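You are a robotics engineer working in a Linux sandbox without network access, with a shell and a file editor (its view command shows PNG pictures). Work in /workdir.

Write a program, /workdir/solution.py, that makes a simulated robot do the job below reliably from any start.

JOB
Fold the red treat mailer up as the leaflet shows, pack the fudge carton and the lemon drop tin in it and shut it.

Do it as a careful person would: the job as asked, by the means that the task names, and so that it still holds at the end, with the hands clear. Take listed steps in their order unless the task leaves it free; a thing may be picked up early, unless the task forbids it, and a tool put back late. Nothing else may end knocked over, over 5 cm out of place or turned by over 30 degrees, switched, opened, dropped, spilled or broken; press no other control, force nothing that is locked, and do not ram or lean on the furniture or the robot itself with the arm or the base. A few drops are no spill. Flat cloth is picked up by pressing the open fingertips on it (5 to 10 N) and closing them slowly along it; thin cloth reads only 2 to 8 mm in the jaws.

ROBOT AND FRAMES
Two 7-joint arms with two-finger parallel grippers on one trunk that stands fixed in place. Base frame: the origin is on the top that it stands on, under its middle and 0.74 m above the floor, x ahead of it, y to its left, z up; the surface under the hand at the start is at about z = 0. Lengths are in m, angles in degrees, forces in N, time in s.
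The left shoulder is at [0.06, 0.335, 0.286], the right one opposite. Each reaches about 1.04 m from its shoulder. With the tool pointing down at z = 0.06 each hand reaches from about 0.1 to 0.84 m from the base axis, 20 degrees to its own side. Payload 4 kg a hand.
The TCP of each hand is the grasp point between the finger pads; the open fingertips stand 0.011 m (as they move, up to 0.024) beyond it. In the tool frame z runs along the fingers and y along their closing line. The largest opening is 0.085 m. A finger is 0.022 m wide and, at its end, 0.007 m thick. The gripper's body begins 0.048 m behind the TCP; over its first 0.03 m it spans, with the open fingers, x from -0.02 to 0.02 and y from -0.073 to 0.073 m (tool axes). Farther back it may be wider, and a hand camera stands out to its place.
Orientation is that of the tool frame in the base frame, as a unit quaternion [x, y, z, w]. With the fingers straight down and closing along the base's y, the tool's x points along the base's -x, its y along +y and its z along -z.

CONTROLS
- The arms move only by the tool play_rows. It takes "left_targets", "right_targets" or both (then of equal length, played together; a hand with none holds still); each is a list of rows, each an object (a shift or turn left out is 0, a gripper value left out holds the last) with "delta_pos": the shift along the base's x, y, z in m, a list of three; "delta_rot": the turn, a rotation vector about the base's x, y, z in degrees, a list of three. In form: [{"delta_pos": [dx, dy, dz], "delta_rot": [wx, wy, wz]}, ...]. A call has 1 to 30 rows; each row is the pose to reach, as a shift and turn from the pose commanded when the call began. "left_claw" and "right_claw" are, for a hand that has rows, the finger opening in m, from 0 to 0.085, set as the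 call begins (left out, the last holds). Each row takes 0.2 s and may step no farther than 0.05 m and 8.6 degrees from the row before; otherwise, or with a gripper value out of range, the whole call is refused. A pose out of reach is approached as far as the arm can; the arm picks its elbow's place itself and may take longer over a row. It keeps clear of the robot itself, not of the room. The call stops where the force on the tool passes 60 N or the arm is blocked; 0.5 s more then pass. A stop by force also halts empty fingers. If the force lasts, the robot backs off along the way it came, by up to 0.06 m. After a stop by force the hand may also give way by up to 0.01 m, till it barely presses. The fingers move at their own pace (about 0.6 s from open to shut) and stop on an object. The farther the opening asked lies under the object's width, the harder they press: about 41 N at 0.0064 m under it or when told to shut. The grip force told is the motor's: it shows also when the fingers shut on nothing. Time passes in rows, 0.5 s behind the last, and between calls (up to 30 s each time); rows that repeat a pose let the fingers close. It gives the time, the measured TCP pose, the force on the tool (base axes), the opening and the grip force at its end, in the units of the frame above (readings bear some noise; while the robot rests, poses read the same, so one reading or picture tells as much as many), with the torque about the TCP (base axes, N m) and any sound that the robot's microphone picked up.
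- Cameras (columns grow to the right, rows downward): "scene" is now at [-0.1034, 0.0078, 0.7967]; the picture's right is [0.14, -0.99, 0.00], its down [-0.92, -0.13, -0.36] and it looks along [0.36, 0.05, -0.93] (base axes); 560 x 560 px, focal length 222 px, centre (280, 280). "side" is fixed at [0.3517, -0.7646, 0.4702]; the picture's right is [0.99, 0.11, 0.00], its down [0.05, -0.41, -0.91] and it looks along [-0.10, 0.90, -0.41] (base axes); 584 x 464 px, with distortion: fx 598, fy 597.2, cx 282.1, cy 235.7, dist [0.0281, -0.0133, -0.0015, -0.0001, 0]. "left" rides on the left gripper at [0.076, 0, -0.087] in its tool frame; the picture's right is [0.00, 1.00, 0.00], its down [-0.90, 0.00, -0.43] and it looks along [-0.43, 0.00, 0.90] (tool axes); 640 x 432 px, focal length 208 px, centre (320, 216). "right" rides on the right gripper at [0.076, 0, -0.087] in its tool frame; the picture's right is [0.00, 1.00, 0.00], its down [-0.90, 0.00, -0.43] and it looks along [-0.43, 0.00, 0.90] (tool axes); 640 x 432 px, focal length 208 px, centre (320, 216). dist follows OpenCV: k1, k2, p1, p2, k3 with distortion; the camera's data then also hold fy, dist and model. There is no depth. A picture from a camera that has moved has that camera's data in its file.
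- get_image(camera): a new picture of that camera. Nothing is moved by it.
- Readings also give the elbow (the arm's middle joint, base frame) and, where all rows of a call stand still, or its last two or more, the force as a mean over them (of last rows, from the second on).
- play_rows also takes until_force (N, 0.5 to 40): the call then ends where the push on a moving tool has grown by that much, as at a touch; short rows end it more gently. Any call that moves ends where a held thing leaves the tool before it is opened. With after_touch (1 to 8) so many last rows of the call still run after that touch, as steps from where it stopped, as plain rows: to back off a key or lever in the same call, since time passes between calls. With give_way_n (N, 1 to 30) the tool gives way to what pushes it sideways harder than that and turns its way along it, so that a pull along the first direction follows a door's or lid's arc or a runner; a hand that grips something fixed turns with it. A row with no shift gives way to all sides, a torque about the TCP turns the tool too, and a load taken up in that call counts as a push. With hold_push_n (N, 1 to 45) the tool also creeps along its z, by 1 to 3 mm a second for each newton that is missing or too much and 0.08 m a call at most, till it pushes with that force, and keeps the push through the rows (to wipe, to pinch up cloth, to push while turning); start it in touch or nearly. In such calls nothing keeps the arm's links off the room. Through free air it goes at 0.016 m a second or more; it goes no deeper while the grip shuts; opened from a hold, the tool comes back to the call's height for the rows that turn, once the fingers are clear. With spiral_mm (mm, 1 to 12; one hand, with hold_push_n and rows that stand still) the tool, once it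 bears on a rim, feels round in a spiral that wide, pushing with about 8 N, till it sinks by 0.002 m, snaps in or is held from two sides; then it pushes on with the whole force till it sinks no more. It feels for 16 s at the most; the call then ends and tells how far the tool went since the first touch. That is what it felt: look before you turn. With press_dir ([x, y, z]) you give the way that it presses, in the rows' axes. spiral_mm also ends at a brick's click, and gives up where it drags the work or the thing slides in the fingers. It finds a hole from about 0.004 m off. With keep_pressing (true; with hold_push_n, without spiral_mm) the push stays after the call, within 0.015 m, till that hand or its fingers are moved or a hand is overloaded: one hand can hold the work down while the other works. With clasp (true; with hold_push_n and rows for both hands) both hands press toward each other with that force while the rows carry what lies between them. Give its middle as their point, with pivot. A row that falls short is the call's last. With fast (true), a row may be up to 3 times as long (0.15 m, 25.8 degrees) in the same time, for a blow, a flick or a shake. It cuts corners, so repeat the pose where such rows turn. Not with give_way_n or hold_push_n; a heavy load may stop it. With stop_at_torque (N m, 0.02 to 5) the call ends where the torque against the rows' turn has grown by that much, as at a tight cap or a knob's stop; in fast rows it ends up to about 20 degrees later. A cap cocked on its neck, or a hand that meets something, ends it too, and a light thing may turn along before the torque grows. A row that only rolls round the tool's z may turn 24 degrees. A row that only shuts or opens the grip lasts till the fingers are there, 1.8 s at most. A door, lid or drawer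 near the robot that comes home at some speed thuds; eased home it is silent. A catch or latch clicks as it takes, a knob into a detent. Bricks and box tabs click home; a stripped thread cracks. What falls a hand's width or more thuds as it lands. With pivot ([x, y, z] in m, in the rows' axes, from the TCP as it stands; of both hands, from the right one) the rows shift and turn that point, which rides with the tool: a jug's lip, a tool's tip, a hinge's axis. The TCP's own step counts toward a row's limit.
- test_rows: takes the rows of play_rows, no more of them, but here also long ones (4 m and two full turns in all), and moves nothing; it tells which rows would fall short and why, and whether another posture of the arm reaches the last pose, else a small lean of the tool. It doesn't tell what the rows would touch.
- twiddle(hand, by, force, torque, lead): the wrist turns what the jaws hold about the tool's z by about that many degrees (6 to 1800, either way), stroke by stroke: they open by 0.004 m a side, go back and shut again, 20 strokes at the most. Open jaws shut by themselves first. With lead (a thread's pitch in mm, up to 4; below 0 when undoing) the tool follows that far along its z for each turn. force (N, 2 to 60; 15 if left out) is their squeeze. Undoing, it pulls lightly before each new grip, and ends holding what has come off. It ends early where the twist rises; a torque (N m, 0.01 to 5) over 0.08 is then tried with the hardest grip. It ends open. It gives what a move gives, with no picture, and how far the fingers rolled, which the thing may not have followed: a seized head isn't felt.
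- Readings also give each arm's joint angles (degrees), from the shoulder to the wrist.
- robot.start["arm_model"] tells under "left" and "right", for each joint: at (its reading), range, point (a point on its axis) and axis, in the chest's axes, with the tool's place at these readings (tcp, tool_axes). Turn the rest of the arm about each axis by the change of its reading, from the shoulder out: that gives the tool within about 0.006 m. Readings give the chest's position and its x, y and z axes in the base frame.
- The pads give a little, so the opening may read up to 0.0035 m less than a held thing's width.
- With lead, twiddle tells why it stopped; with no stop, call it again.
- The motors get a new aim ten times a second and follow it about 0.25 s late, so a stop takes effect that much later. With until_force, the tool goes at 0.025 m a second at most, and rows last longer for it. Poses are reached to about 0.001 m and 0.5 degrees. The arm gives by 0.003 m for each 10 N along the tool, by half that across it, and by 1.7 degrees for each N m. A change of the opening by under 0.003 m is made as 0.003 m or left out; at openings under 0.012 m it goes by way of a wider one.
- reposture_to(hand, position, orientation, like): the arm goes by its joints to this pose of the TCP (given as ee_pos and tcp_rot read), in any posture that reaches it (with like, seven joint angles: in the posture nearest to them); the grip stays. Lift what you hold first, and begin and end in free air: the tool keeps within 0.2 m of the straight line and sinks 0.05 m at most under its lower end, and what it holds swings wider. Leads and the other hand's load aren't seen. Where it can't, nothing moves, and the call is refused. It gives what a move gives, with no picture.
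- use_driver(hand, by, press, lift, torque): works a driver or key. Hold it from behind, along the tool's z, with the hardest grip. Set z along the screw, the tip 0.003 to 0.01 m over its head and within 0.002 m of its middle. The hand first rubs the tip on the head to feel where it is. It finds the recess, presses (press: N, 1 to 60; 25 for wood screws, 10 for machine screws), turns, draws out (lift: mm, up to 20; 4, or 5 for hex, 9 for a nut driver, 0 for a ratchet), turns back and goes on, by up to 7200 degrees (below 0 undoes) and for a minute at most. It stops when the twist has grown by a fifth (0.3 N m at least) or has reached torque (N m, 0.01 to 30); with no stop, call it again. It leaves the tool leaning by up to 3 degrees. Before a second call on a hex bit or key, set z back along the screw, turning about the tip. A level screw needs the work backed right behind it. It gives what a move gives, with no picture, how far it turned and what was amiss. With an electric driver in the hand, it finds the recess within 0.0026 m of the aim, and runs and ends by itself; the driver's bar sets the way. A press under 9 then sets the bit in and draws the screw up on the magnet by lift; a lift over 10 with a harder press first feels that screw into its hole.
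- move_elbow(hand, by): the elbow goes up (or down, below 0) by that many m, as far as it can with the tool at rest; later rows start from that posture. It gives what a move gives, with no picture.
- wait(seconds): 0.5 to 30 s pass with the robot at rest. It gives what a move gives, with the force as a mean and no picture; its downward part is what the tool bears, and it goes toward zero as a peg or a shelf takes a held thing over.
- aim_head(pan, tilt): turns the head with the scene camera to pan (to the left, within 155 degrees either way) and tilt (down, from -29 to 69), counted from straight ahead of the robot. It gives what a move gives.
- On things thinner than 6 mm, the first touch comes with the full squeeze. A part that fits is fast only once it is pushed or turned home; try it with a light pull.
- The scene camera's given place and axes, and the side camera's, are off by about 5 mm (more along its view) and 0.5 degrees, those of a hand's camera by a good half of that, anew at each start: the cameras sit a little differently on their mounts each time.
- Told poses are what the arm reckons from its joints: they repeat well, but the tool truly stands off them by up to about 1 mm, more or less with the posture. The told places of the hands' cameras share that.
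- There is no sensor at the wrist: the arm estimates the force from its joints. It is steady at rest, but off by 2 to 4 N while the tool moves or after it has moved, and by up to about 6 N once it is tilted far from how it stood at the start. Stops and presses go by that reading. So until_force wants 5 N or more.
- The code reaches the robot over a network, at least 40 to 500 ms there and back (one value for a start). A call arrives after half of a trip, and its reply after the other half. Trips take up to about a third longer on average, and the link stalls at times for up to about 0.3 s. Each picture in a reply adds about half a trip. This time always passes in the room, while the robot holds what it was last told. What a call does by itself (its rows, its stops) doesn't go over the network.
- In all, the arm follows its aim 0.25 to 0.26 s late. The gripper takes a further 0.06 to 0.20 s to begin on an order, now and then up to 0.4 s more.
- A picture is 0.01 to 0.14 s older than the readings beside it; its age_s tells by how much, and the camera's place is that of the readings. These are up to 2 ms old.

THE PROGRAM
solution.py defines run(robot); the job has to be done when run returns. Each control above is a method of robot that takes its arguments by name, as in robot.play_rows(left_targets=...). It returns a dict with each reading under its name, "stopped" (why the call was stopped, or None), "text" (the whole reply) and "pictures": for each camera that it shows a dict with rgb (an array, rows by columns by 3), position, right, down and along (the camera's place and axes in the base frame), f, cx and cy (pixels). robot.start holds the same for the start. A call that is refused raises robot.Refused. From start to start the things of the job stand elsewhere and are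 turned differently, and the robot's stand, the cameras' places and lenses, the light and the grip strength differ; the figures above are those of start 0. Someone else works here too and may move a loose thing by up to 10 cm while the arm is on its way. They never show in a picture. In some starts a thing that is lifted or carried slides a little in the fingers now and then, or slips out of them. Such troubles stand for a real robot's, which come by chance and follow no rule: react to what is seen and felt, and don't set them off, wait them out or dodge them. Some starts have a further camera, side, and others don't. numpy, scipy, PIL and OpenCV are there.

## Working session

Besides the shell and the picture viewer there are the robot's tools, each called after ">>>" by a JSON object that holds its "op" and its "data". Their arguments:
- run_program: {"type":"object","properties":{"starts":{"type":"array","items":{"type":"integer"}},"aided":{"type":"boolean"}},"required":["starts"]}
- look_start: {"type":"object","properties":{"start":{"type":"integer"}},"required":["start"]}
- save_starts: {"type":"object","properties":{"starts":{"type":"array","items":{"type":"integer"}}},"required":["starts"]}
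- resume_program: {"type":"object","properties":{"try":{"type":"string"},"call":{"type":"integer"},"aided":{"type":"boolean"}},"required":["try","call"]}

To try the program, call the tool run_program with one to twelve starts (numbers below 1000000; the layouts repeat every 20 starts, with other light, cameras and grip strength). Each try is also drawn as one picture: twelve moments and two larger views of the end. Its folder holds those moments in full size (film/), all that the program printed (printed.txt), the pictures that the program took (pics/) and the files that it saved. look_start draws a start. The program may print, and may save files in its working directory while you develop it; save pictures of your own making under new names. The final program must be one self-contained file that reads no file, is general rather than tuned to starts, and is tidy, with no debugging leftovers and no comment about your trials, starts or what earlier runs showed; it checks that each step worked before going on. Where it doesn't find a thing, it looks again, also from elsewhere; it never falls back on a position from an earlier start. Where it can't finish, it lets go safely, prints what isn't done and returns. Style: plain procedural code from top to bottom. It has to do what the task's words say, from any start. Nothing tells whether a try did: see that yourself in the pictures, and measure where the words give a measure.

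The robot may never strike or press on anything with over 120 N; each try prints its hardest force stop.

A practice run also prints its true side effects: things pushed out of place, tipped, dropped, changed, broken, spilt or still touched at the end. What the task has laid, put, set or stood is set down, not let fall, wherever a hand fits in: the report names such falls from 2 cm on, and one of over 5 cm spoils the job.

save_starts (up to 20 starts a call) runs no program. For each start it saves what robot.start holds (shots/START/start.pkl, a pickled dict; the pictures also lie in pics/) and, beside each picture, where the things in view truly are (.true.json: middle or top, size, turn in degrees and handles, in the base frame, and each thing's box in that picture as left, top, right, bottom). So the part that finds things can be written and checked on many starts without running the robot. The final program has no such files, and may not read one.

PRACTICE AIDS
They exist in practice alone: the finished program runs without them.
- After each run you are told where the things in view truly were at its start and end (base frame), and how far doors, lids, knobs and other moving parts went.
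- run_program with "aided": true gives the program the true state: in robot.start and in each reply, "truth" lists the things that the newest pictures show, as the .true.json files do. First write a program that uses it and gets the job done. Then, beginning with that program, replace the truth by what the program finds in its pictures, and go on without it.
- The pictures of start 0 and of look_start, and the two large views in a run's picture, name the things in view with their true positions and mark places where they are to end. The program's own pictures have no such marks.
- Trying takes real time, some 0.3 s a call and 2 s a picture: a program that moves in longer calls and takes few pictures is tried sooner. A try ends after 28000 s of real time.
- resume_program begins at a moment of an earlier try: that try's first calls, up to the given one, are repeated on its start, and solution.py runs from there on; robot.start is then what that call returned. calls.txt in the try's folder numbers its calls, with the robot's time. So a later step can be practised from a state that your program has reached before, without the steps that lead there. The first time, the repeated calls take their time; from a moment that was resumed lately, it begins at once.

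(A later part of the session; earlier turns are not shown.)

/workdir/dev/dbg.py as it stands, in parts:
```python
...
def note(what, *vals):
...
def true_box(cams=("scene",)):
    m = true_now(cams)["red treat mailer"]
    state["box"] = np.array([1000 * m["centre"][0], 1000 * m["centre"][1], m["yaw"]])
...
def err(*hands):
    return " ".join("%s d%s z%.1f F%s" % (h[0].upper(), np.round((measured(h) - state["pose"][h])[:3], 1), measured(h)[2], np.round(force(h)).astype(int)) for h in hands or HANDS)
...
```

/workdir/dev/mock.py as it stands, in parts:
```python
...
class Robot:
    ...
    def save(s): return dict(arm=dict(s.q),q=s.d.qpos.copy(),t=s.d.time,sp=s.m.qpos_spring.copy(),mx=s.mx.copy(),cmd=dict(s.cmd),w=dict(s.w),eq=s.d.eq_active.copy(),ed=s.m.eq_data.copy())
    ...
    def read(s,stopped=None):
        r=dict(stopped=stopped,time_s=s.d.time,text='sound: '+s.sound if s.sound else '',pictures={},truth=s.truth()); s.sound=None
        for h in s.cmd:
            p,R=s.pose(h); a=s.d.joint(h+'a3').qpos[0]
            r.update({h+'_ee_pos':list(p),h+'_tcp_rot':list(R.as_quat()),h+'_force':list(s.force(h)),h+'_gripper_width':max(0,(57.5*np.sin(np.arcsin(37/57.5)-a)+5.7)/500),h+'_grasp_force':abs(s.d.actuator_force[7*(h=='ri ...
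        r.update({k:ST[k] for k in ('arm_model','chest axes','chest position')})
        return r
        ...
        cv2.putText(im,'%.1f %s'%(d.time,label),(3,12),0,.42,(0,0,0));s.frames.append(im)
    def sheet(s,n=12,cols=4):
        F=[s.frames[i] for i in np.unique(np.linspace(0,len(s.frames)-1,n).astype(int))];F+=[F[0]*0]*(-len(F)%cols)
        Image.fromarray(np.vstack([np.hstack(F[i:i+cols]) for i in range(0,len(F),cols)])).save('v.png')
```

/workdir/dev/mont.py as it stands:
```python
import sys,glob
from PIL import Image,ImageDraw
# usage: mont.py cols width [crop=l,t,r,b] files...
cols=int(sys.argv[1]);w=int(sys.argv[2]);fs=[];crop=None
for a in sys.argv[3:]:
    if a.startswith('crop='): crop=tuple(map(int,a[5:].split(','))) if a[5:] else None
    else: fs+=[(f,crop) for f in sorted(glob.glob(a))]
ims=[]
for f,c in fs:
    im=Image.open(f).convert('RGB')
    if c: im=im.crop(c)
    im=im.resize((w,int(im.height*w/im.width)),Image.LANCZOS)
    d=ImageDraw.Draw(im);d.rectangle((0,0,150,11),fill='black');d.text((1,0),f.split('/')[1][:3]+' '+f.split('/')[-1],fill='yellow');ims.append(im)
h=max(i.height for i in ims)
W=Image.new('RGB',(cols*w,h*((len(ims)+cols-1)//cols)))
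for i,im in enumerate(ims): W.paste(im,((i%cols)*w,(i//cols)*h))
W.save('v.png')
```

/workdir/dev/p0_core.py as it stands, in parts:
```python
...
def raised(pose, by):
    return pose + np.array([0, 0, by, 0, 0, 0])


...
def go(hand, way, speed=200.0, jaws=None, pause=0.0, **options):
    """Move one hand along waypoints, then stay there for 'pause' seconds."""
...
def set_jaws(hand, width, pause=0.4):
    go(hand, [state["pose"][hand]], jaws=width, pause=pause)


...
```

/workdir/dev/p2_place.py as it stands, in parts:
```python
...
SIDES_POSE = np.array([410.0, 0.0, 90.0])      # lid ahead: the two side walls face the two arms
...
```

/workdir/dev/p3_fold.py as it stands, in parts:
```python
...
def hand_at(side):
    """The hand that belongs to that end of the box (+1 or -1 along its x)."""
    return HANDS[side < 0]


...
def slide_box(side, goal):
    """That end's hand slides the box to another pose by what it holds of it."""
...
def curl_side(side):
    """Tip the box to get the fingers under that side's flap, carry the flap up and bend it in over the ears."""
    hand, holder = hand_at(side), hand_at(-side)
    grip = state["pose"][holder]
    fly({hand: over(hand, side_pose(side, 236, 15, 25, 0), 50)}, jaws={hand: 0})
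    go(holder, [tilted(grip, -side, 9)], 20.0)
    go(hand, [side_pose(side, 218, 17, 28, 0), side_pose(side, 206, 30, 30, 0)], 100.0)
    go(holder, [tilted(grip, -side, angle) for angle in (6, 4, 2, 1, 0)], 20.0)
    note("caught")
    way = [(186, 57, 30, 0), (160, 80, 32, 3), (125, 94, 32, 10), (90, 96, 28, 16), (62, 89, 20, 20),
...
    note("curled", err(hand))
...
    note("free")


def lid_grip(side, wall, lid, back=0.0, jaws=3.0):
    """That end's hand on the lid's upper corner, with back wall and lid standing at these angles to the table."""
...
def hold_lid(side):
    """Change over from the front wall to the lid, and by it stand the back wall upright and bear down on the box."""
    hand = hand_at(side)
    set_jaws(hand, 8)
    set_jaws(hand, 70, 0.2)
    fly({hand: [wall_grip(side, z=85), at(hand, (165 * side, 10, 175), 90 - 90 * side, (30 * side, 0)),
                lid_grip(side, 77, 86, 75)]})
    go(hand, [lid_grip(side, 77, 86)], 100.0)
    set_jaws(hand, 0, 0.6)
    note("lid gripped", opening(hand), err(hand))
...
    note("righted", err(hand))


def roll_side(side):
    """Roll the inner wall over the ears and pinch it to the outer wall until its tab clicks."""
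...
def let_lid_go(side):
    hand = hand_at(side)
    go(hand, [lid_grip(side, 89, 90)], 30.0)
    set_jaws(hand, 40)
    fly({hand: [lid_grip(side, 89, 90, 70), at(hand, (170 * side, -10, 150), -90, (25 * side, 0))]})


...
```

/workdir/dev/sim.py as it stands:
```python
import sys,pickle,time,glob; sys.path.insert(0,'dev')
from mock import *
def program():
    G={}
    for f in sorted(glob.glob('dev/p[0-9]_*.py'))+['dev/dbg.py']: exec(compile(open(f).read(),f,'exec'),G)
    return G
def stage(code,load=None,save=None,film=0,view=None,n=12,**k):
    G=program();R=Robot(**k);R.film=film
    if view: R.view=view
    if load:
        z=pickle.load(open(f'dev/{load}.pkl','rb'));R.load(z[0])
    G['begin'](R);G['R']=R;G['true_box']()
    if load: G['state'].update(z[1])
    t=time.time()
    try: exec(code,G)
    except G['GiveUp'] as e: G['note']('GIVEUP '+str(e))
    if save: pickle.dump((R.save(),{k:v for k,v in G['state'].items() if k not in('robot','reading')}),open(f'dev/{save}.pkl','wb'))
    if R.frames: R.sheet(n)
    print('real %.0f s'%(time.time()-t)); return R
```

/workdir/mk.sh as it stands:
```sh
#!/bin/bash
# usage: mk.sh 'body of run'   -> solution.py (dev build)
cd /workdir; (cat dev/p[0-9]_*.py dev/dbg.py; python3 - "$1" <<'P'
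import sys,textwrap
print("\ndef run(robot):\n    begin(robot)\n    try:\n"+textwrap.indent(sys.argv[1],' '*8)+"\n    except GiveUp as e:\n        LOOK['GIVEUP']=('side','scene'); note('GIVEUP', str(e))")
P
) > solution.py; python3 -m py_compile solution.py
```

```bash
cd /workdir; cut -c1-220 runs/040_start13/printed.txt; ls runs/040_start13/pics | grep png | tr '\n' ' '
```

```text
 226 caught 
 235 curled L d[0.  0.5 0.1] z48.4 F[0 0 0] | off 1.0 -1.0 0.0 tilt 0 bw=73 fw=90 rbe=80 rfe=88
 238 free 
 246 lid gripped 2.7 R d[ 0.1  0.5 -0.4] z143.4 F[ 2 -2  3]
 249 righted R d[-0.7  0.7  1.6] z142.8 F[ 1 -3  9] | off 3.0 4.0 0.0 tilt 0 bw=93 lid=8 rbe=80 rfe=88
 252 upright L d[-0.6  0.5 -0.2] z70.4 F[0 2 0] | off 3.0 3.0 0.0 tilt 0 bw=93 fw=77 lid=8 rbe=80 rfe=88
 253 roll 61.9 L d[0.1 1.1 0.2] z62.0 F[0 2 0] | off 3.0 3.0 0.0 tilt 0 bw=93 fw=77 lid=8 rbe=80 rfe=88
 254 roll 50.2 L d[0.1 0.5 0.3] z57.1 F[0 1 0] | off 3.0 3.0 0.0 tilt 0 bw=93 fw=77 lid=8 rbe=82 rfe=88
 255 roll 39.1 L d[-0.2  1.2 -0.1] z55.0 F[2 1 1] | off 3.0 3.0 0.0 tilt 0 bw=93 fw=77 lid=8 rbe=82 rfe=88
 256 roll 29.3 L d[-0.1  0.1 -0.5] z51.3 F[1 0 0] | off 3.0 3.0 0.0 tilt 0 bw=93 fw=77 lid=8 rbe=82 rfe=88
 257 roll 19.4 L d[-0.1  0.6  0.5] z48.0 F[ 0  0 -2] | off 3.0 3.0 0.0 tilt 0 bw=93 fw=77 lid=8 rbe=82 rfe=88
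 258 pinch 8.0 L d[-0.1  0.6  0.4] z47.9 F[ 0  0 -1] | off 3.0 3.0 0.0 tilt 0 bw=93 fw=77 lid=8 rbe=82 rfe=89
 260 jaws 6.5 L d[-0.1  0.6  0.4] z47.9 F[ 0  0 -1] | off 3.0 3.0 0.0 tilt 0 bw=93 fw=77 lid=8 rbe=82 rfe=91
 262 down 6.5 L d[ 0.   0.5 -0.4] z39.1 F[ 1  0 -1] | off 3.0 3.0 0.0 tilt 0 bw=93 fw=77 lid=8 rbe=82 rfe=91
 264 jaws 3.0 L d[ 0.5  1.6 -0. ] z39.5 F[ 1  4 -1] | off 3.0 3.0 0.0 tilt 0 bw=93 fw=77 lid=8 rbe=82 rfe=91
144_left.png 153_side.png 154_left.png 157_side.png 158_left.png 160_left.png 162_left.png 164_left.png 166_left.png 168_left.png 170_side.png 171_left.png 173_side.png 174_left.png 177_side.png 178_left.png 180_side.png 181_left.png 
```

```bash
cd /workdir && ls runs/040_start13/film; sed -n 102,112p runs/040_start13/calls.txt; sed -n 103,110p runs/039_start13/calls.txt; P=runs/040_start13/pics; python3 dev/mont.py 3 530 $P/144_left.png $P/153_side.png $P/154_left.png; diff <(sed -n '/^def curl_side/,/^def /p' runs/039_start13/solution.py) <(sed -n '/^def curl_side/,/^def /p' runs/040_start13/solution.py)
```

```text
00_132s.png
01_143s.png
02_152s.png
03_165s.png
04_176s.png
05_186s.png
06_211s.png
07_222s.png
08_235s.png
09_249s.png
10_262s.png
11_264s.png
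102 219.0 s play_rows
103 222.4 s play_rows
104 223.5 s play_rows
105 224.5 s play_rows
106 226.0 s play_rows
107 232.6 s play_rows
108 235.3 s play_rows
109 235.4 s get_image
110 237.9 s play_rows
111 239.1 s play_rows
112 240.9 s play_rows
103 219.1 s get_image
104 222.6 s play_rows
105 223.8 s play_rows
106 224.7 s play_rows
107 226.3 s play_rows
108 232.6 s play_rows
109 232.7 s get_image
110 232.8 s get_image
11,12c11,12
<            (48, 72, 8, 22), (45, 54, 0, 22), (47, 45, -4, 22)]
<     go(hand, [side_pose(side, *knot) for knot in way], 80.0, pause=2.0)
---
>            (48, 72, 8, 22), (45, 54, 0, 22), (48, 42, 0, 22), (54, 31, 0, 22), (60, 26, 0, 22)]
>     go(hand, [side_pose(side, *knot) for knot in way], 80.0, pause=4.0)
14,15c14
<     fly({hand: [side_pose(side, *knot) for knot in ((48, 72, 8, 22), (70, 100, 22, 18), (130, 112, 32, 8))]}, 110.0)
<     fly({hand: [side_pose(side, 160, 62, 42, 5, 85)]}, jaws={hand: 85})
---
>     fly({hand: [side_pose(side, *knot) for knot in ((47, 45, 0, 22), (50, 75, 8, 22), (75, 100, 18, 18), (130, 118, 18, 10))]}, 110.0)
19c18
< def lid_pose(side, x, angle, clear=0.0, wall=90.0):
---
> def lid_grip(side, wall, lid, back=0.0, jaws=3.0):
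```

View /workdir/v.png

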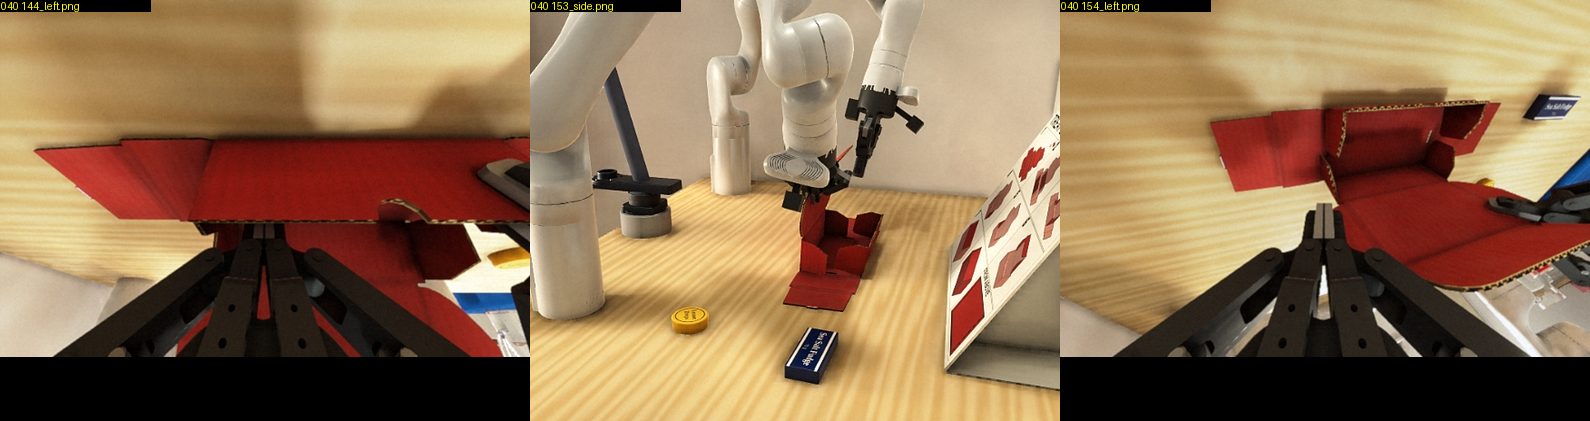

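```bash
cd /workdir && ./mk.sh '
ONLY[0]="ow|fw"
LOOK["t"]=("side",)
state["box"]=np.array([410.,-29,90]);side=1;hand="left";holder="right"
grip=state["pose"][holder];print(np.round(grip,1),np.round(wall_grip(-1),1),np.round(tilted(grip,-1,9),1),opening(holder),state["reading"]["right_grasp_force"])
fly({hand: over(hand, side_pose(side, 236, 15, 25, 0), 50)}, jaws={hand: 0})
go(holder, [tilted(grip, -side, 9)], 20.0)
note("t",measured(holder),opening(holder),state["reading"]["right_grasp_force"],err());print(state["reading"]["text"][:300])
' 
```

```text
(no output)
```

>>> {"op": "resume_program", "data": {"try": "039_start13", "call": 102, "aided": true}}

```text
start 13: the program ran to its end; ended at 224 s after 3 calls; force stops 0; side effects: treat box front is still touched; picture: runs/041_start13/film.png
truly, at the start (base frame, m): red treat mailer middle [0.36, -0.087, 0.002], turned -29.0 degrees; fudge carton middle [0.44, -0.376, 0.009], turned -93.0 degrees; red treat mailer inside top [0.362, -0.084, 0.003], turned -29.0 degrees; lemon drop tin middle [0.256, -0.338, 0.009], turned -63.0 degrees; red treat mailer back wall middle [0.399, -0.017, 0.002], turned to -0.0 degrees (shut 90.0, open 0.0); red treat mailer front wall middle [0.321, -0.157, 0.002], turned to 0.0 degrees (shut 90.0, open 0.0); red treat mailer left back ear middle [0.3, 0.037, 0.002], turned to 0.0 degrees (shut 90.0, open 0.0); red treat mailer left outer wall middle [0.253, -0.027, 0.002], turned to -0.0 degrees (shut 90.0, open 0.0); red treat mailer right back ear middle [0.497, -0.073, 0.002], turned to 0.0 degrees (shut 90.0, open 0.0); red treat mailer lid middle [0.438, 0.052, 0.002], turned to -0.0 degrees (shut 90.0, open 0.0); red treat mailer right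 outer wall middle [0.467, -0.147, 0.002], turned to -0.0 degrees (shut 90.0, open 0.0); red treat mailer left wall top middle [0.225, -0.011, 0.002], turned to -0.0 degrees (shut 90.0, open 0.0); red treat mailer left front ear middle [0.223, -0.101, 0.002], turned to -0.0 degrees (shut 90.0, open 0.0); red treat mailer left lid wing middle [0.348, 0.103, 0.002], turned to 0.0 degrees (shut 90.0, open 0.0); red treat mailer right front ear middle [0.419, -0.211, 0.002], turned to -0.0 degrees (shut 90.0, open 0.0); red treat mailer right wall top middle [0.495, -0.163, 0.002], turned to -0.0 degrees (shut 90.0, open 0.0)
truly, at the end (base frame, m): red treat mailer middle [0.411, -0.034, 0.006], turned 90.0 degrees; fudge carton middle [0.44, -0.376, 0.009], turned -93.0 degrees; red treat mailer inside top [0.407, -0.034, 0.008], turned 90.0 degrees; lemon drop tin middle [0.256, -0.338, 0.009], turned -63.0 degrees; red treat mailer left front ear middle [0.439, -0.125, 0.032], turned to 88.6 degrees (shut 90.0, open 0.0); red treat mailer right inner wall middle [0.411, 0.153, 0.013], turned to 0.4 degrees (shut 90.0, open 0.0); red treat mailer front wall middle [0.462, -0.035, 0.037], turned to 88.3 degrees (shut 90.0, open 0.0); red treat mailer left outer wall middle [0.41, -0.156, 0.003], turned to 2.0 degrees (shut 90.0, open 0.0); red treat mailer left back ear middle [0.371, -0.129, 0.035], turned to 78.2 degrees (shut 90.0, open 0.0); red treat mailer right wall top middle [0.411, 0.121, 0.012], turned to -0.4 degrees (shut 90.0, open 0.0); red treat mailer left wall top middle [0.41, -0.188, 0.003], turned to 0.1 degrees (shut 90.0, open 0.0); red treat mailer right outer wall middle [0.411, 0.089, 0.011], turned to 0.2 degrees (shut 90.0, open 0.0);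 red treat mailer back wall middle [0.35, -0.034, 0.032], turned to 73.2 degrees (shut 90.0, open 0.0); red treat mailer left inner wall middle [0.41, -0.22, 0.003], turned to 0.1 degrees (shut 90.0, open 0.0); red treat mailer left lid wing middle [0.325, -0.14, 0.104], turned to 0.8 degrees (shut 90.0, open 0.0); red treat mailer lid middle [0.325, -0.037, 0.107], turned to 0.5 degrees (shut 90.0, open 0.0)
truly, parts that move: red treat mailer back wall turns from 90 (shut) to 0 (open) degrees: -0 at the start, -0 to 73.3 on the way, 73.2 at the end; red treat mailer front wall turns from 90 (shut) to 0 (open) degrees: 0 at the start, 0 to 89.5 on the way, 88.3 at the end; red treat mailer left back ear turns from 90 (shut) to 0 (open) degrees: 0 at the start, 0 to 78.2 on the way, 78.2 at the end; red treat mailer left outer wall turns from 90 (shut) to 0 (open) degrees: -0 at the start, -0 to 2 on the way, 2 at the end; red treat mailer right back ear turns from 90 (shut) to 0 (open) degrees: 0 at the start, 0 to 80.5 on the way, 80.5 at the end; red treat mailer lid turns from 90 (shut) to 0 (open) degrees: -0 at the start, -0 to 0.6 on the way, 0.5 at the end; red treat mailer right outer wall turns from 90 (shut) to 0 (open) degrees: -0 at the start, -0 to 0.4 on the way, 0.2 at the end; red treat mailer left wall top turns from 90 (shut) to 0 (open) degrees: -0 at the start, -0 to 0.1 on the way, 0.1 at the end
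[ 4.613e+02 -9.140e+01  5.370e+01 -9.010e+01  2.000e-01 -1.510e+01] [461.4 -90.2  53.2 -90.   -0.  -15. ] [ 4.613e+02 -1.002e+02  5.800e+01 -9.010e+01  2.000e-01 -2.410e+01] 2.7 26.6
 224 t [ 4.615e+02 -1.000e+02  5.750e+01 -9.000e+01 -1.000e-01 -2.370e+01] 2.7 26.2 L d[0.4 0.3 0.2] z37.0 F[2 2 1] R d[ 0.2  0.2 -0.5] z57.5 F[ 1 -1  1] | off -5.0 -1.0 0.0 tilt 3 fw=88 low=2
time_s: 223.5
left_ee_pos: [0.4144, 0.2174, 0.037]
left_tcp_rot: [0.977, -0.002, 0.001, 0.215]
left_force: [1.5, 1.8, 0.8]
left_torque: [-0.22, 0.49, 0.14]
left_gripper_width: 0.0
left_grasp_force: 25.3
left_joint angles: [13.1, 39.3, 22.2, 125.0, -66.6, 42.8, 65.2]
left_elbow: [0.323, 0.2749, 0.61]
```

```bash
cd /workdir
sed -i 's/go(holder, \[tilted(grip, -side, 9)\], 20.0)/go(holder, [tilted(grip, -side, angle) for angle in (2.5, 5, 7.5)], 40.0)/; s/for angle in (6, 4, 2, 1, 0)\], 20.0)/for angle in (5, 3, 1.5, 0.5, 0)], 40.0)/' dev/p3_fold.py
cat > t.py <<'E'
import sys; sys.path.insert(0,'dev')
from sim import *
stage('''
ONLY[0]="^(bw|fw|lid|r|lbe|llw)";ELB[0]=1;true_box()
R.m.qpos_spring[R.m.joint("bw").qposadr[0]]-=np.radians(4)
hold_lid(-1);curl_side(1);roll_side(1)''',load='ears',film=3,view=(-110,15,0.8,(0,0,0)),n=16)
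E
python3 t.py | cut -c1-300 | grep -v " roll " 
```

```text
 211 lid gripped 2.5 R d[0. 0. 0.] z143.8 F[0 0 0] | off 0.9 2.6 -0.1 tilt 0 bw=80 fw=84 lbe=80 lid=6 rbe=81 rfe=94 riw=2 rlw=14 rwt=-2 || Rwrist~WIDE:17 Rpada~llw:5 Rpadb~llw:5 E r74..249 q6>56
 213 righted R d[-0.3 -0.9  2. ] z143.2 F[-2 -2  8] | off 1.0 2.6 -0.1 tilt 0 bw=92 fw=84 lbe=80 lid=9 rbe=81 rfe=94 riw=2 rlw=14 rwt=-2 || Rpada~llw:6 Rpadb~llw:4 E r182..195 q6>68
 221 caught  | off 4.8 0.1 0.2 tilt 0 bw=90 fw=84 lbe=80 lid=11 rbe=81 rfe=94 riw=11 rlw=14 row=15 rwt=12 || Rpada~llw:6 Rpadb~llw:4 Rwrist~WIDE:14 Lbka~riw:2 E l108..205 q6>56 r182..211 q6>78
 223 GIVEUP the left hand was stopped: force  | off -11.3 -6.8 -2.1 tilt 5 bw=90 fw=84 lbe=80 lid=14 llw=2 rbe=88 rfe=94 riw=16 rlw=10 row=52 rwt=22 || Rpada~llw:8 Rpadb~llw:4 Lbka~riw:48 Lpada~riw:13 E l164..202 q6>59
real 3 s
```

```bash
cd /workdir && cat > t.py <<'E'
import sys; sys.path.insert(0,'dev')
from sim import *
stage('''
ONLY[0]="^(bw|fw|lid|r|lbe|llw)";ELB[0]=1;true_box()
R.m.qpos_spring[R.m.joint("bw").qposadr[0]]-=np.radians(4)
hold_lid(-1)''',load='ears',save='lid')
stage('''
ONLY[0]="^(bw|fw|lid|r|lbe|llw)";curl_side(1)''',load='lid',film=1,view=(-90,0,1.0,(70,0,0)),n=36)
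E
sed -i 's/def sheet(s,n=12,cols=4):/def sheet(s,n=12,cols=4,last=0):/' dev/mock.py
python3 t.py | cut -c1-300 | tail -3; python3 -c "
from PIL import Image
im=Image.open('v.png');w,h=im.size;im.crop((0,h-260*5,w,h)).save('v.png')"
```

```text
 221 caught  | off 4.5 0.1 0.2 tilt 0 bw=90 fw=84 lbe=80 lid=11 rbe=81 rfe=94 riw=11 rlw=14 row=15 rwt=12 || Rpada~llw:6 Rpadb~llw:4 Rwrist~WIDE:14 Lbka~riw:2
 223 GIVEUP the left hand was stopped: force  | off -11.2 -6.0 -1.9 tilt 4 bw=90 fw=84 lbe=80 lid=14 llw=2 rbe=87 rfe=94 riw=16 rlw=11 row=52 rwt=22 || Rpada~llw:8 Rpadb~llw:4 Lbka~riw:47 Lpada~riw:12
real 2 s
```

View /workdir/v.png

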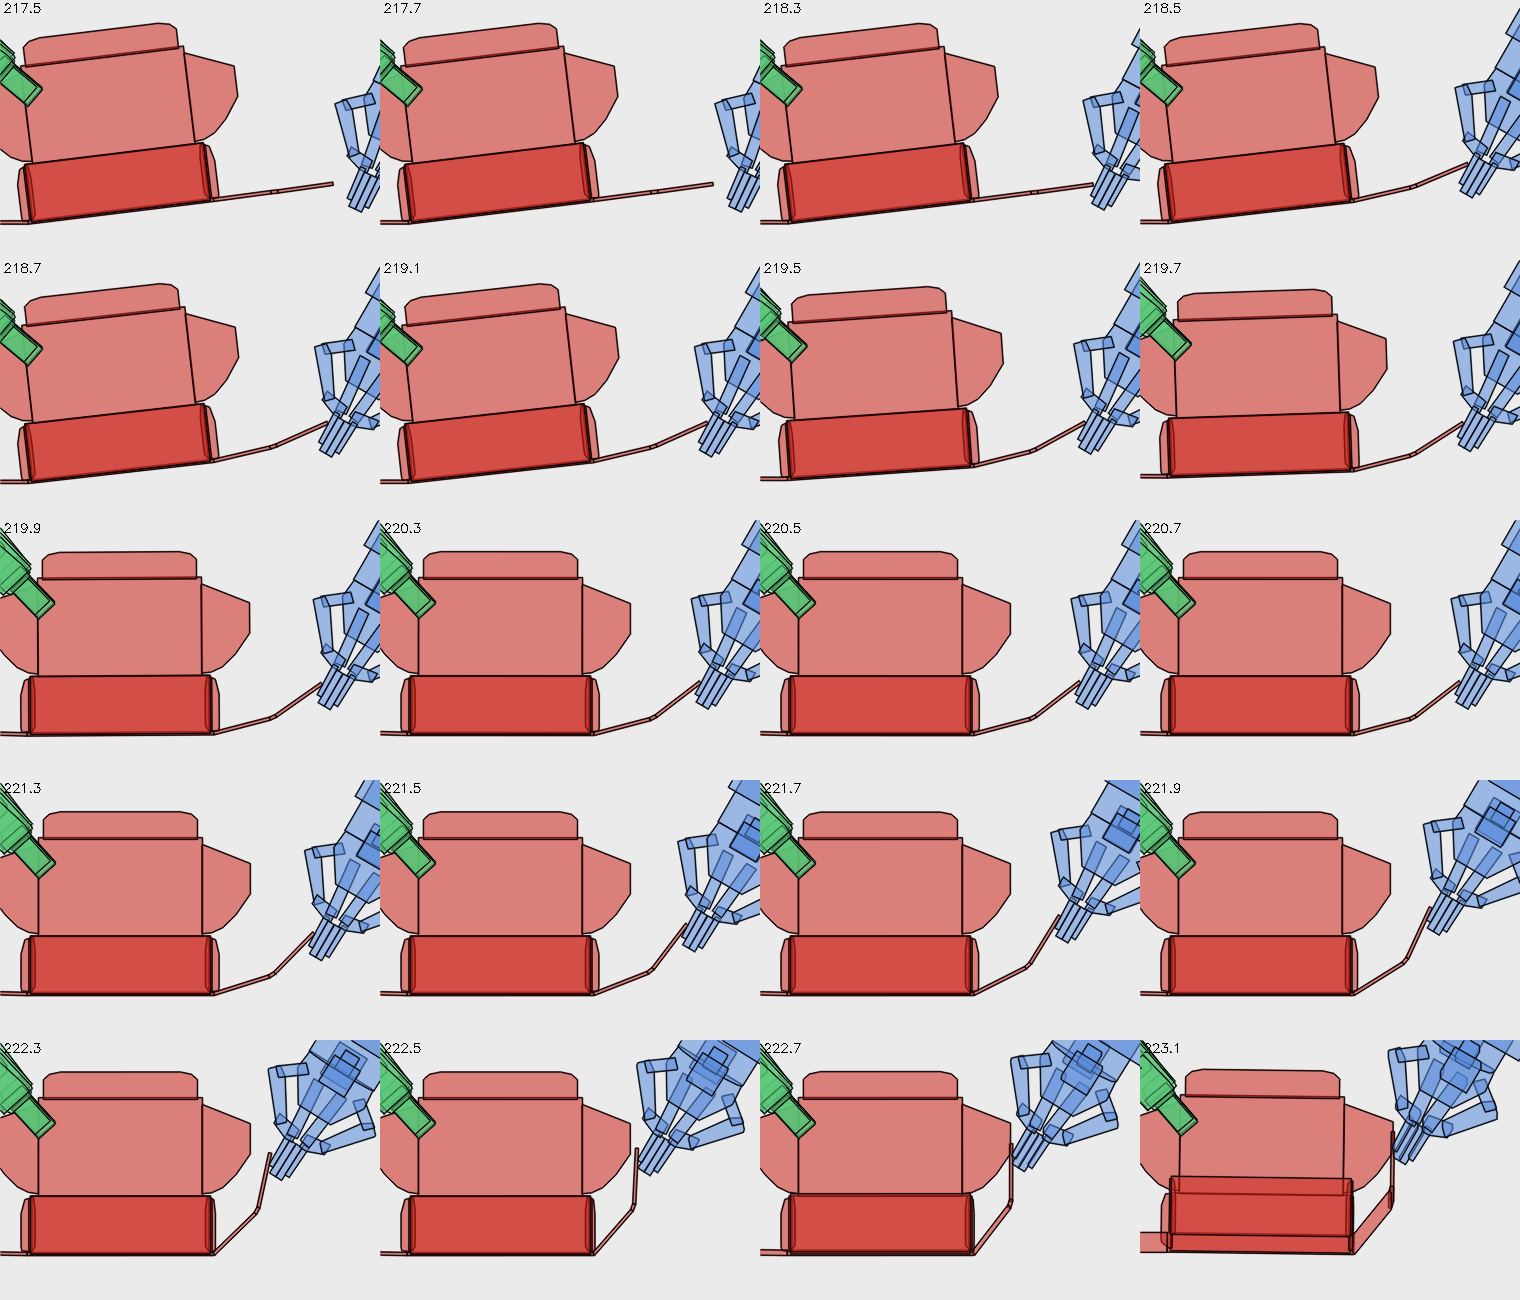

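```bash
cd /workdir && python3 - <<'E'
s=open('dev/p3_fold.py').read()
s=s.replace('''    go(hand, [raised(lid_grip(side, 80, 89), -1), raised(lid_grip(side, 90, 100), -3)], 30.0)
    note("righted", err(hand))
''','''    go(hand, [raised(lid_grip(side, 79, 86), -3)], 30.0)
    note("borne", err(hand))


def right_back_wall(side):
    go(hand_at(side), [raised(lid_grip(side, 88, 94), -3)], 30.0)
    note("righted", err())
''').replace("and by it stand the back wall upright and bear down on the box","and by it bear down on the box")
s=s.replace("lid_grip(side, 89, 90","lid_grip(side, 88, 88")
open('dev/p3_fold.py','w').write(s)
E
cat > t.py <<'E'
import sys; sys.path.insert(0,'dev')
from sim import *
stage('''
ONLY[0]="^(bw|fw|lid|r|lbe|llw)";ELB[0]=1;true_box()
R.m.qpos_spring[R.m.joint("bw").qposadr[0]]-=np.radians(4)
hold_lid(-1);curl_side(1);right_back_wall(-1);roll_side(1)
ONLY[0]="^(bw|fw|l)";set_jaws("left",0);let_lid_go(-1);slide_box(1,SIDES_POSE+(0,20,0));curl_side(-1);roll_side(-1)''',load='ears',save='sides')
E
python3 t.py | cut -c1-300 | grep -v " roll " | sed 's/ E .*//'
```

```text
 211 lid gripped 2.5 R d[0. 0. 0.] z143.8 F[0 0 0] | off 0.9 2.6 -0.1 tilt 0 bw=80 fw=84 lbe=80 lid=6 rbe=81 rfe=94 riw=2 rlw=14 rwt=-2 || Rwrist~WIDE:17 Rpada~llw:5 Rpadb~llw:5
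 212 borne R d[-0.4 -0.7  2.5] z143.7 F[-2 -1  9] | off 0.9 2.6 -0.1 tilt 0 bw=81 fw=84 lbe=80 lid=5 rbe=81 rfe=94 riw=2 rlw=14 rwt=-2 || Rpada~llw:5 Rpadb~llw:4
 220 caught  | off 2.5 1.7 -0.2 tilt 0 bw=81 fw=84 lbe=80 lid=5 rbe=81 rfe=94 riw=8 rlw=15 row=17 rwt=9 || Rpada~llw:5 Rpadb~llw:4 Rwrist~WIDE:14 Lbka~riw:2
 230 curled L d[ 0.1 -0.2  0.5] z48.8 F[ 0 -1  2] | off 4.1 0.8 -0.9 tilt 0 bw=81 fw=83 lbe=80 lid=5 rbe=89 rfe=89 riw=71 rlw=15 row=88 rwt=80 || Rpada~llw:6 Rpadb~llw:4 Lbka~riw:1 Lpada~riw:2 Lpadb~riw:2 Lbkb~riw:3
 232 free  | off 4.6 0.9 -0.8 tilt 0 bw=81 fw=83 lbe=80 lid=6 rbe=81 rfe=89 riw=39 rlw=15 row=50 rwt=46 || Rpada~llw:8 Rpadb~llw:5 Lbkb~riw:2 Lpadb~riw:2
 234 righted L d[0. 0. 0.] z140.5 F[0 0 0] R d[-0.4 -0.6  1.9] z144.2 F[-2 -1  7] | off 4.9 0.7 -0.6 tilt 0 bw=89 fw=83 lbe=80 lid=6 rbe=86 rfe=89 riw=39 rlw=7 row=47 rwt=45 || Rpada~llw:9 Rpadb~llw:4
 237 upright L d[ 0.2  1.1 -0. ] z70.6 F[ 1  4 -1] | off 4.5 0.0 -1.0 tilt 0 bw=89 fw=83 lbe=80 lid=6 rbe=89 rfe=89 riw=39 rlw=10 row=85 rwt=44 || Rpada~llw:9 Rpadb~llw:4 Lpada~riw:1 Lpadb~row:5 Lb~CURL:7
 245 pinch 10.7 L d[0.1 2.  1.2] z48.7 F[ 0 10  4] | off 3.2 -0.3 -0.9 tilt 0 bw=89 fw=83 lbe=80 lid=5 rbe=90 rfe=90 riw=90 rlw=15 row=90 rwt=90 || Rpada~llw:8 Rpadb~llw:4 Lpadb~row:12 Lpada~riw:5
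 254 slid  | off -0.3 -1.4 -0.1 tilt 0 bw=84 fw=84 lbe=80 lfe=93 lid=3 llw=15 || Rpada~llw:8 Rpadb~llw:4 Lpadb~row:17 Lpada~riw:29 Rwrist~WIDE:14
 260 caught  | off -0.3 -1.0 -0.1 tilt 0 bw=83 fw=84 lbe=79 lfe=93 lid=2 liw=10 llw=15 low=14 lwt=11 || Rwrist~WIDE:3 Lpadb~row:16 Lpada~riw:30 Rbkb~liw:3
 270 curled R d[0.  0.5 0.2] z48.5 F[0 2 1] | off -1.0 -0.5 -0.2 tilt 0 bw=84 fw=84 lbe=89 lfe=89 lid=3 liw=75 llw=15 low=87 lwt=79 || Lpadb~row:16 Lpada~riw:30 Rbkb~liw:1 Rpadb~liw:2 Rpada~liw:2 Rbka~liw:3
 272 free  | off -0.4 -0.7 -0.2 tilt 0 bw=84 fw=85 lbe=81 lfe=88 liw=41 llw=15 low=46 lwt=44 || Lpadb~row:15 Lpada~riw:27 Rbka~liw:2 Rpada~liw:2
 276 upright R d[ 0.  -0.6  0.3] z70.9 F[ 0 -2  1] | off 0.4 -0.7 0.0 tilt 0 bw=84 fw=85 lbe=88 lfe=88 lid=2 liw=41 llw=15 low=81 lwt=44 || Lpadb~row:14 Lpada~riw:27 Rpadb~liw:1 Rpada~low:3 Ra~CURL:3
 283 pinch 10.4 R d[ 0.2 -0.1  0.2] z47.7 F[1 0 1] | off 0.1 0.4 -0.4 tilt 0 bw=85 fw=85 lbe=89 lfe=90 lid=3 liw=90 llw=15 low=89 lwt=90 || Lpadb~row:14 Lpada~riw:17 Rpadb~liw:10 Rpada~low:5
real 11 s
```

```bash
cd /workdir && ./mk.sh '
ONLY[0]="^(bw|fw|lid|r)"
for k in ("borne","caught","curled","righted","upright","roll","pinch","jaws","down"): LOOK[k]=("left",)
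LOOK["caught"]=LOOK["borne"]=("side",)
state["box"]=np.array([410.,-29,90])
hold_lid(-1);curl_side(1);right_back_wall(-1)
P=lambda y,z:at("left",(40,y,z),-90,(8,-10),nose=(-11,0))
fly({"left":[P(-60,125),P(-85,100),P(-85,45)]});go("left",[P(-51,45)],40.,pause=.4);go("left",[P(-66,45)],10.);fly({"left":[P(-85,125)]})
roll_side(1)
if not state["clicks"]: set_jaws("left",6,0.6); note("jaws",opening("left"),err("left"))
if not state["clicks"]: go("left",[raised(state["pose"]["left"],-8)],15.0,pause=0.4);note("down",opening("left"),err("left"))
if not state["clicks"]: set_jaws("left",0,0.6); note("jaws",opening("left"),err("left"))
' 
```

```text
(no output)
```

>>> {"op": "resume_program", "data": {"try": "039_start13", "call": 102, "aided": true}}

```text
start 13: the program ran to its end; ended at 273 s after 44 calls; force stops 0; side effects: treat box lid is still touched; treat box left dust is still touched; treat box right side is still touched; treat box right roll is still touched; treat box right inner is still touched; picture: runs/042_start13/film.png
truly, at the start (base frame, m): red treat mailer middle [0.36, -0.087, 0.002], turned -29.0 degrees; fudge carton middle [0.44, -0.376, 0.009], turned -93.0 degrees; red treat mailer inside top [0.362, -0.084, 0.003], turned -29.0 degrees; lemon drop tin middle [0.256, -0.338, 0.009], turned -63.0 degrees; red treat mailer back wall middle [0.399, -0.017, 0.002], turned to -0.0 degrees (shut 90.0, open 0.0); red treat mailer front wall middle [0.321, -0.157, 0.002], turned to 0.0 degrees (shut 90.0, open 0.0); red treat mailer left back ear middle [0.3, 0.037, 0.002], turned to 0.0 degrees (shut 90.0, open 0.0); red treat mailer left outer wall middle [0.253, -0.027, 0.002], turned to -0.0 degrees (shut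 90.0, open 0.0); red treat mailer right back ear middle [0.497, -0.073, 0.002], turned to 0.0 degrees (shut 90.0, open 0.0); red treat mailer lid middle [0.438, 0.052, 0.002], turned to -0.0 degrees (shut 90.0, open 0.0); red treat mailer right outer wall middle [0.467, -0.147, 0.002], turned to -0.0 degrees (shut 90.0, open 0.0); red treat mailer left wall top middle [0.225, -0.011, 0.002], turned to -0.0 degrees (shut 90.0, open 0.0); red treat mailer left front ear middle [0.223, -0.101, 0.002], turned to -0.0 degrees (shut 90.0, open 0.0); red treat mailer left lid wing middle [0.348, 0.103, 0.002], turned to 0.0 degrees (shut 90.0, open 0.0); red treat mailer right front ear middle [0.419, -0.211, 0.002], turned to -0.0 degrees (shut 90.0, open 0.0); red treat mailer right wall top middle [0.495, -0.163, 0.002], turned to -0.0 degrees (shut 90.0, open 0.0)
truly, at the end (base frame, m): red treat mailer middle [0.408, -0.026, 0.002], turned 90.0 degrees; fudge carton middle [0.44, -0.376, 0.009], turned -93.0 degrees; red treat mailer inside top [0.404, -0.026, 0.003], turned 90.0 degrees; lemon drop tin middle [0.256, -0.338, 0.009], turned -63.0 degrees; red treat mailer right inner wall middle [0.408, 0.049, 0.057], turned to 111.5 degrees (shut 90.0, open 0.0); red treat mailer right wall top middle [0.409, 0.075, 0.062], turned to 3.3 degrees (shut 90.0, open 0.0); red treat mailer left lid wing middle [0.361, -0.129, 0.11], turned to 0.5 degrees (shut 90.0, open 0.0); red treat mailer right front ear middle [0.442, 0.052, 0.03], turned to 121.7 degrees (shut 90.0, open 0.0); red treat mailer right outer wall middle [0.408, 0.071, 0.03], turned to 82.2 degrees (shut 90.0, open 0.0); red treat mailer right back ear middle [0.38, 0.064, 0.028], turned to 89.1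 degrees (shut 90.0, open 0.0); red treat mailer right lid wing middle [0.363, 0.077, 0.11], turned to 1.8 degrees (shut 90.0, open 0.0); red treat mailer front wall middle [0.461, -0.027, 0.03], turned to 86.9 degrees (shut 90.0, open 0.0); red treat mailer lid middle [0.362, -0.026, 0.109], turned to 1.8 degrees (shut 90.0, open 0.0); red treat mailer tuck flap middle [0.381, -0.026, 0.178], turned to 36.1 degrees (shut 90.0, open 0.0); red treat mailer back wall middle [0.357, -0.026, 0.031], turned to 92.0 degrees (shut 90.0, open 0.0); red treat mailer left back ear middle [0.378, -0.12, 0.028], turned to 78.1 degrees (shut 90.0, open 0.0)
truly, parts that move: red treat mailer back wall turns from 90 (shut) to 0 (open) degrees: -0 at the start, -0 to 92.6 on the way, 92 at the end; red treat mailer front wall turns from 90 (shut) to 0 (open) degrees: 0 at the start, 0 to 89.5 on the way, 86.9 at the end; red treat mailer left back ear turns from 90 (shut) to 0 (open) degrees: 0 at the start, 0 to 78.2 on the way, 78.1 at the end; red treat mailer left outer wall turns from 90 (shut) to 0 (open) degrees: -0 at the start, -0 to 7.7 on the way, 0.8 at the end; red treat mailer right back ear turns from 90 (shut) to 0 (open) degrees: 0 at the start, 0 to 89.2 on the way, 89.1 at the end; red treat mailer lid turns from 90 (shut) to 0 (open) degrees: -0 at the start, -0 to 3.3 on the way, 1.8 at the end; red treat mailer right outer wall turns from 90 (shut) to 0 (open) degrees: -0 at the start, -0 to 88.5 on the way, 82.2 at the end; red treat mailer left wall top turns from 90 (shut) to 0 (open) degrees: -0 at the start, -0 to 0.1 on the way, 0.1 at the end
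 228 lid gripped 2.7 R d[ 0.2  0.2 -0.8] z143.0 F[ 1 -2  2]
 228 borne R d[-0.3  0.2  2. ] z143.2 F[ 0 -4  6] | off 2.0 4.0 0.0 tilt 0 bw=84 lid=2 rbe=80 rfe=88
 236 caught  | off 2.0 3.0 0.0 tilt 0 bw=84 lid=2 rbe=80 rfe=88 riw=9 row=16 rwt=10
 245 curled L d[-0.5  0.6  0. ] z48.3 F[ 1 -1  1] | off 1.0 3.0 -1.0 tilt 0 bw=84 fw=77 lid=2 rbe=89 rfe=89 riw=89 row=88 rwt=65
 248 free 
 249 righted L d[-0.7  0.5  0.1] z140.6 F[ 2 -1 -2] R d[-0.3  0.2  1.4] z143.6 F[ 1 -2  5] | off 2.0 3.0 0.0 tilt 0 bw=92 lid=2 rbe=87 rfe=85 riw=50 row=46 rwt=34
 260 upright L d[0.4 4.6 1.4] z72.0 F[-1  9  7] | off -0.0 2.0 0.0 tilt 0 bw=92 fw=78 lid=2 rbe=88 rfe=85 riw=67 row=70 rwt=24
     > stopped in row 2 (left hand): the held thing left the tool; the comman
 262 roll 63.5 L d[0.2 1.4 0.4] z62.2 F[1 5 0] | off -0.0 2.0 0.0 tilt 0 bw=92 fw=78 lid=2 rbe=88 rfe=85 riw=69 row=68 rwt=37
 264 roll 56.6 L d[ 0.1 -1.7  3.5] z60.3 F[0 4 5] | off 1.0 2.0 -1.0 tilt 0 bw=93 fw=78 rbe=89 rfe=101 riw=102 row=73 rwt=12
 265 roll 55.5 L d[ 0.1 -5.6  7.7] z62.8 F[ 0 -4  9] | off 2.0 3.0 0.0 tilt 0 bw=92 fw=82 lid=2 rbe=89 rfe=119 riw=107 row=80 rwt=6
 266 roll 54.0 L d[ 1.3 -7.8 16.6] z68.4 F[-3 -4 27] | off 2.0 3.0 0.0 tilt 0 bw=92 fw=83 lid=2 rbe=89 rfe=120 riw=111 row=81 rwt=2
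 267 roll 55.1 L d[  1.7 -10.4  20.4] z67.9 F[-3 -4 33] | off 3.0 2.0 0.0 tilt 0 bw=92 fw=83 lid=2 rbe=89 rfe=121 riw=110 rlw=2 row=81 rwt=3
 269 pinch 55.1 L d[  1.7 -10.7  20.2] z67.7 F[-1 -6 33] | off 3.0 2.0 0.0 tilt 0 bw=92 fw=84 lid=2 rbe=89 rfe=121 riw=110 rlw=2 row=81 rwt=3
 270 jaws 54.7 L d[  1.8 -10.9  20. ] z67.5 F[ 0 -7 32] | off 3.0 2.0 0.0 tilt 0 bw=92 fw=85 lid=2 rbe=89 rfe=121 riw=111 rlw=2 row=81 rwt=3
 272 down 54.7 L d[  2.1 -11.2  27.2] z66.7 F[-4 -6 46] | off 3.0 2.0 0.0 tilt 0 bw=92 fw=86 lid=2 rbe=89 rfe=122 riw=111 rlw=2 row=82 rwt=3
 273 jaws 54.3 L d[  2.2 -11.3  26.6] z66.1 F[-3 -6 45] | off 3.0 2.0 0.0 tilt 0 bw=92 fw=87 lid=2 rbe=89 rfe=122 riw=112 rlw=2 row=82 rwt=3
```

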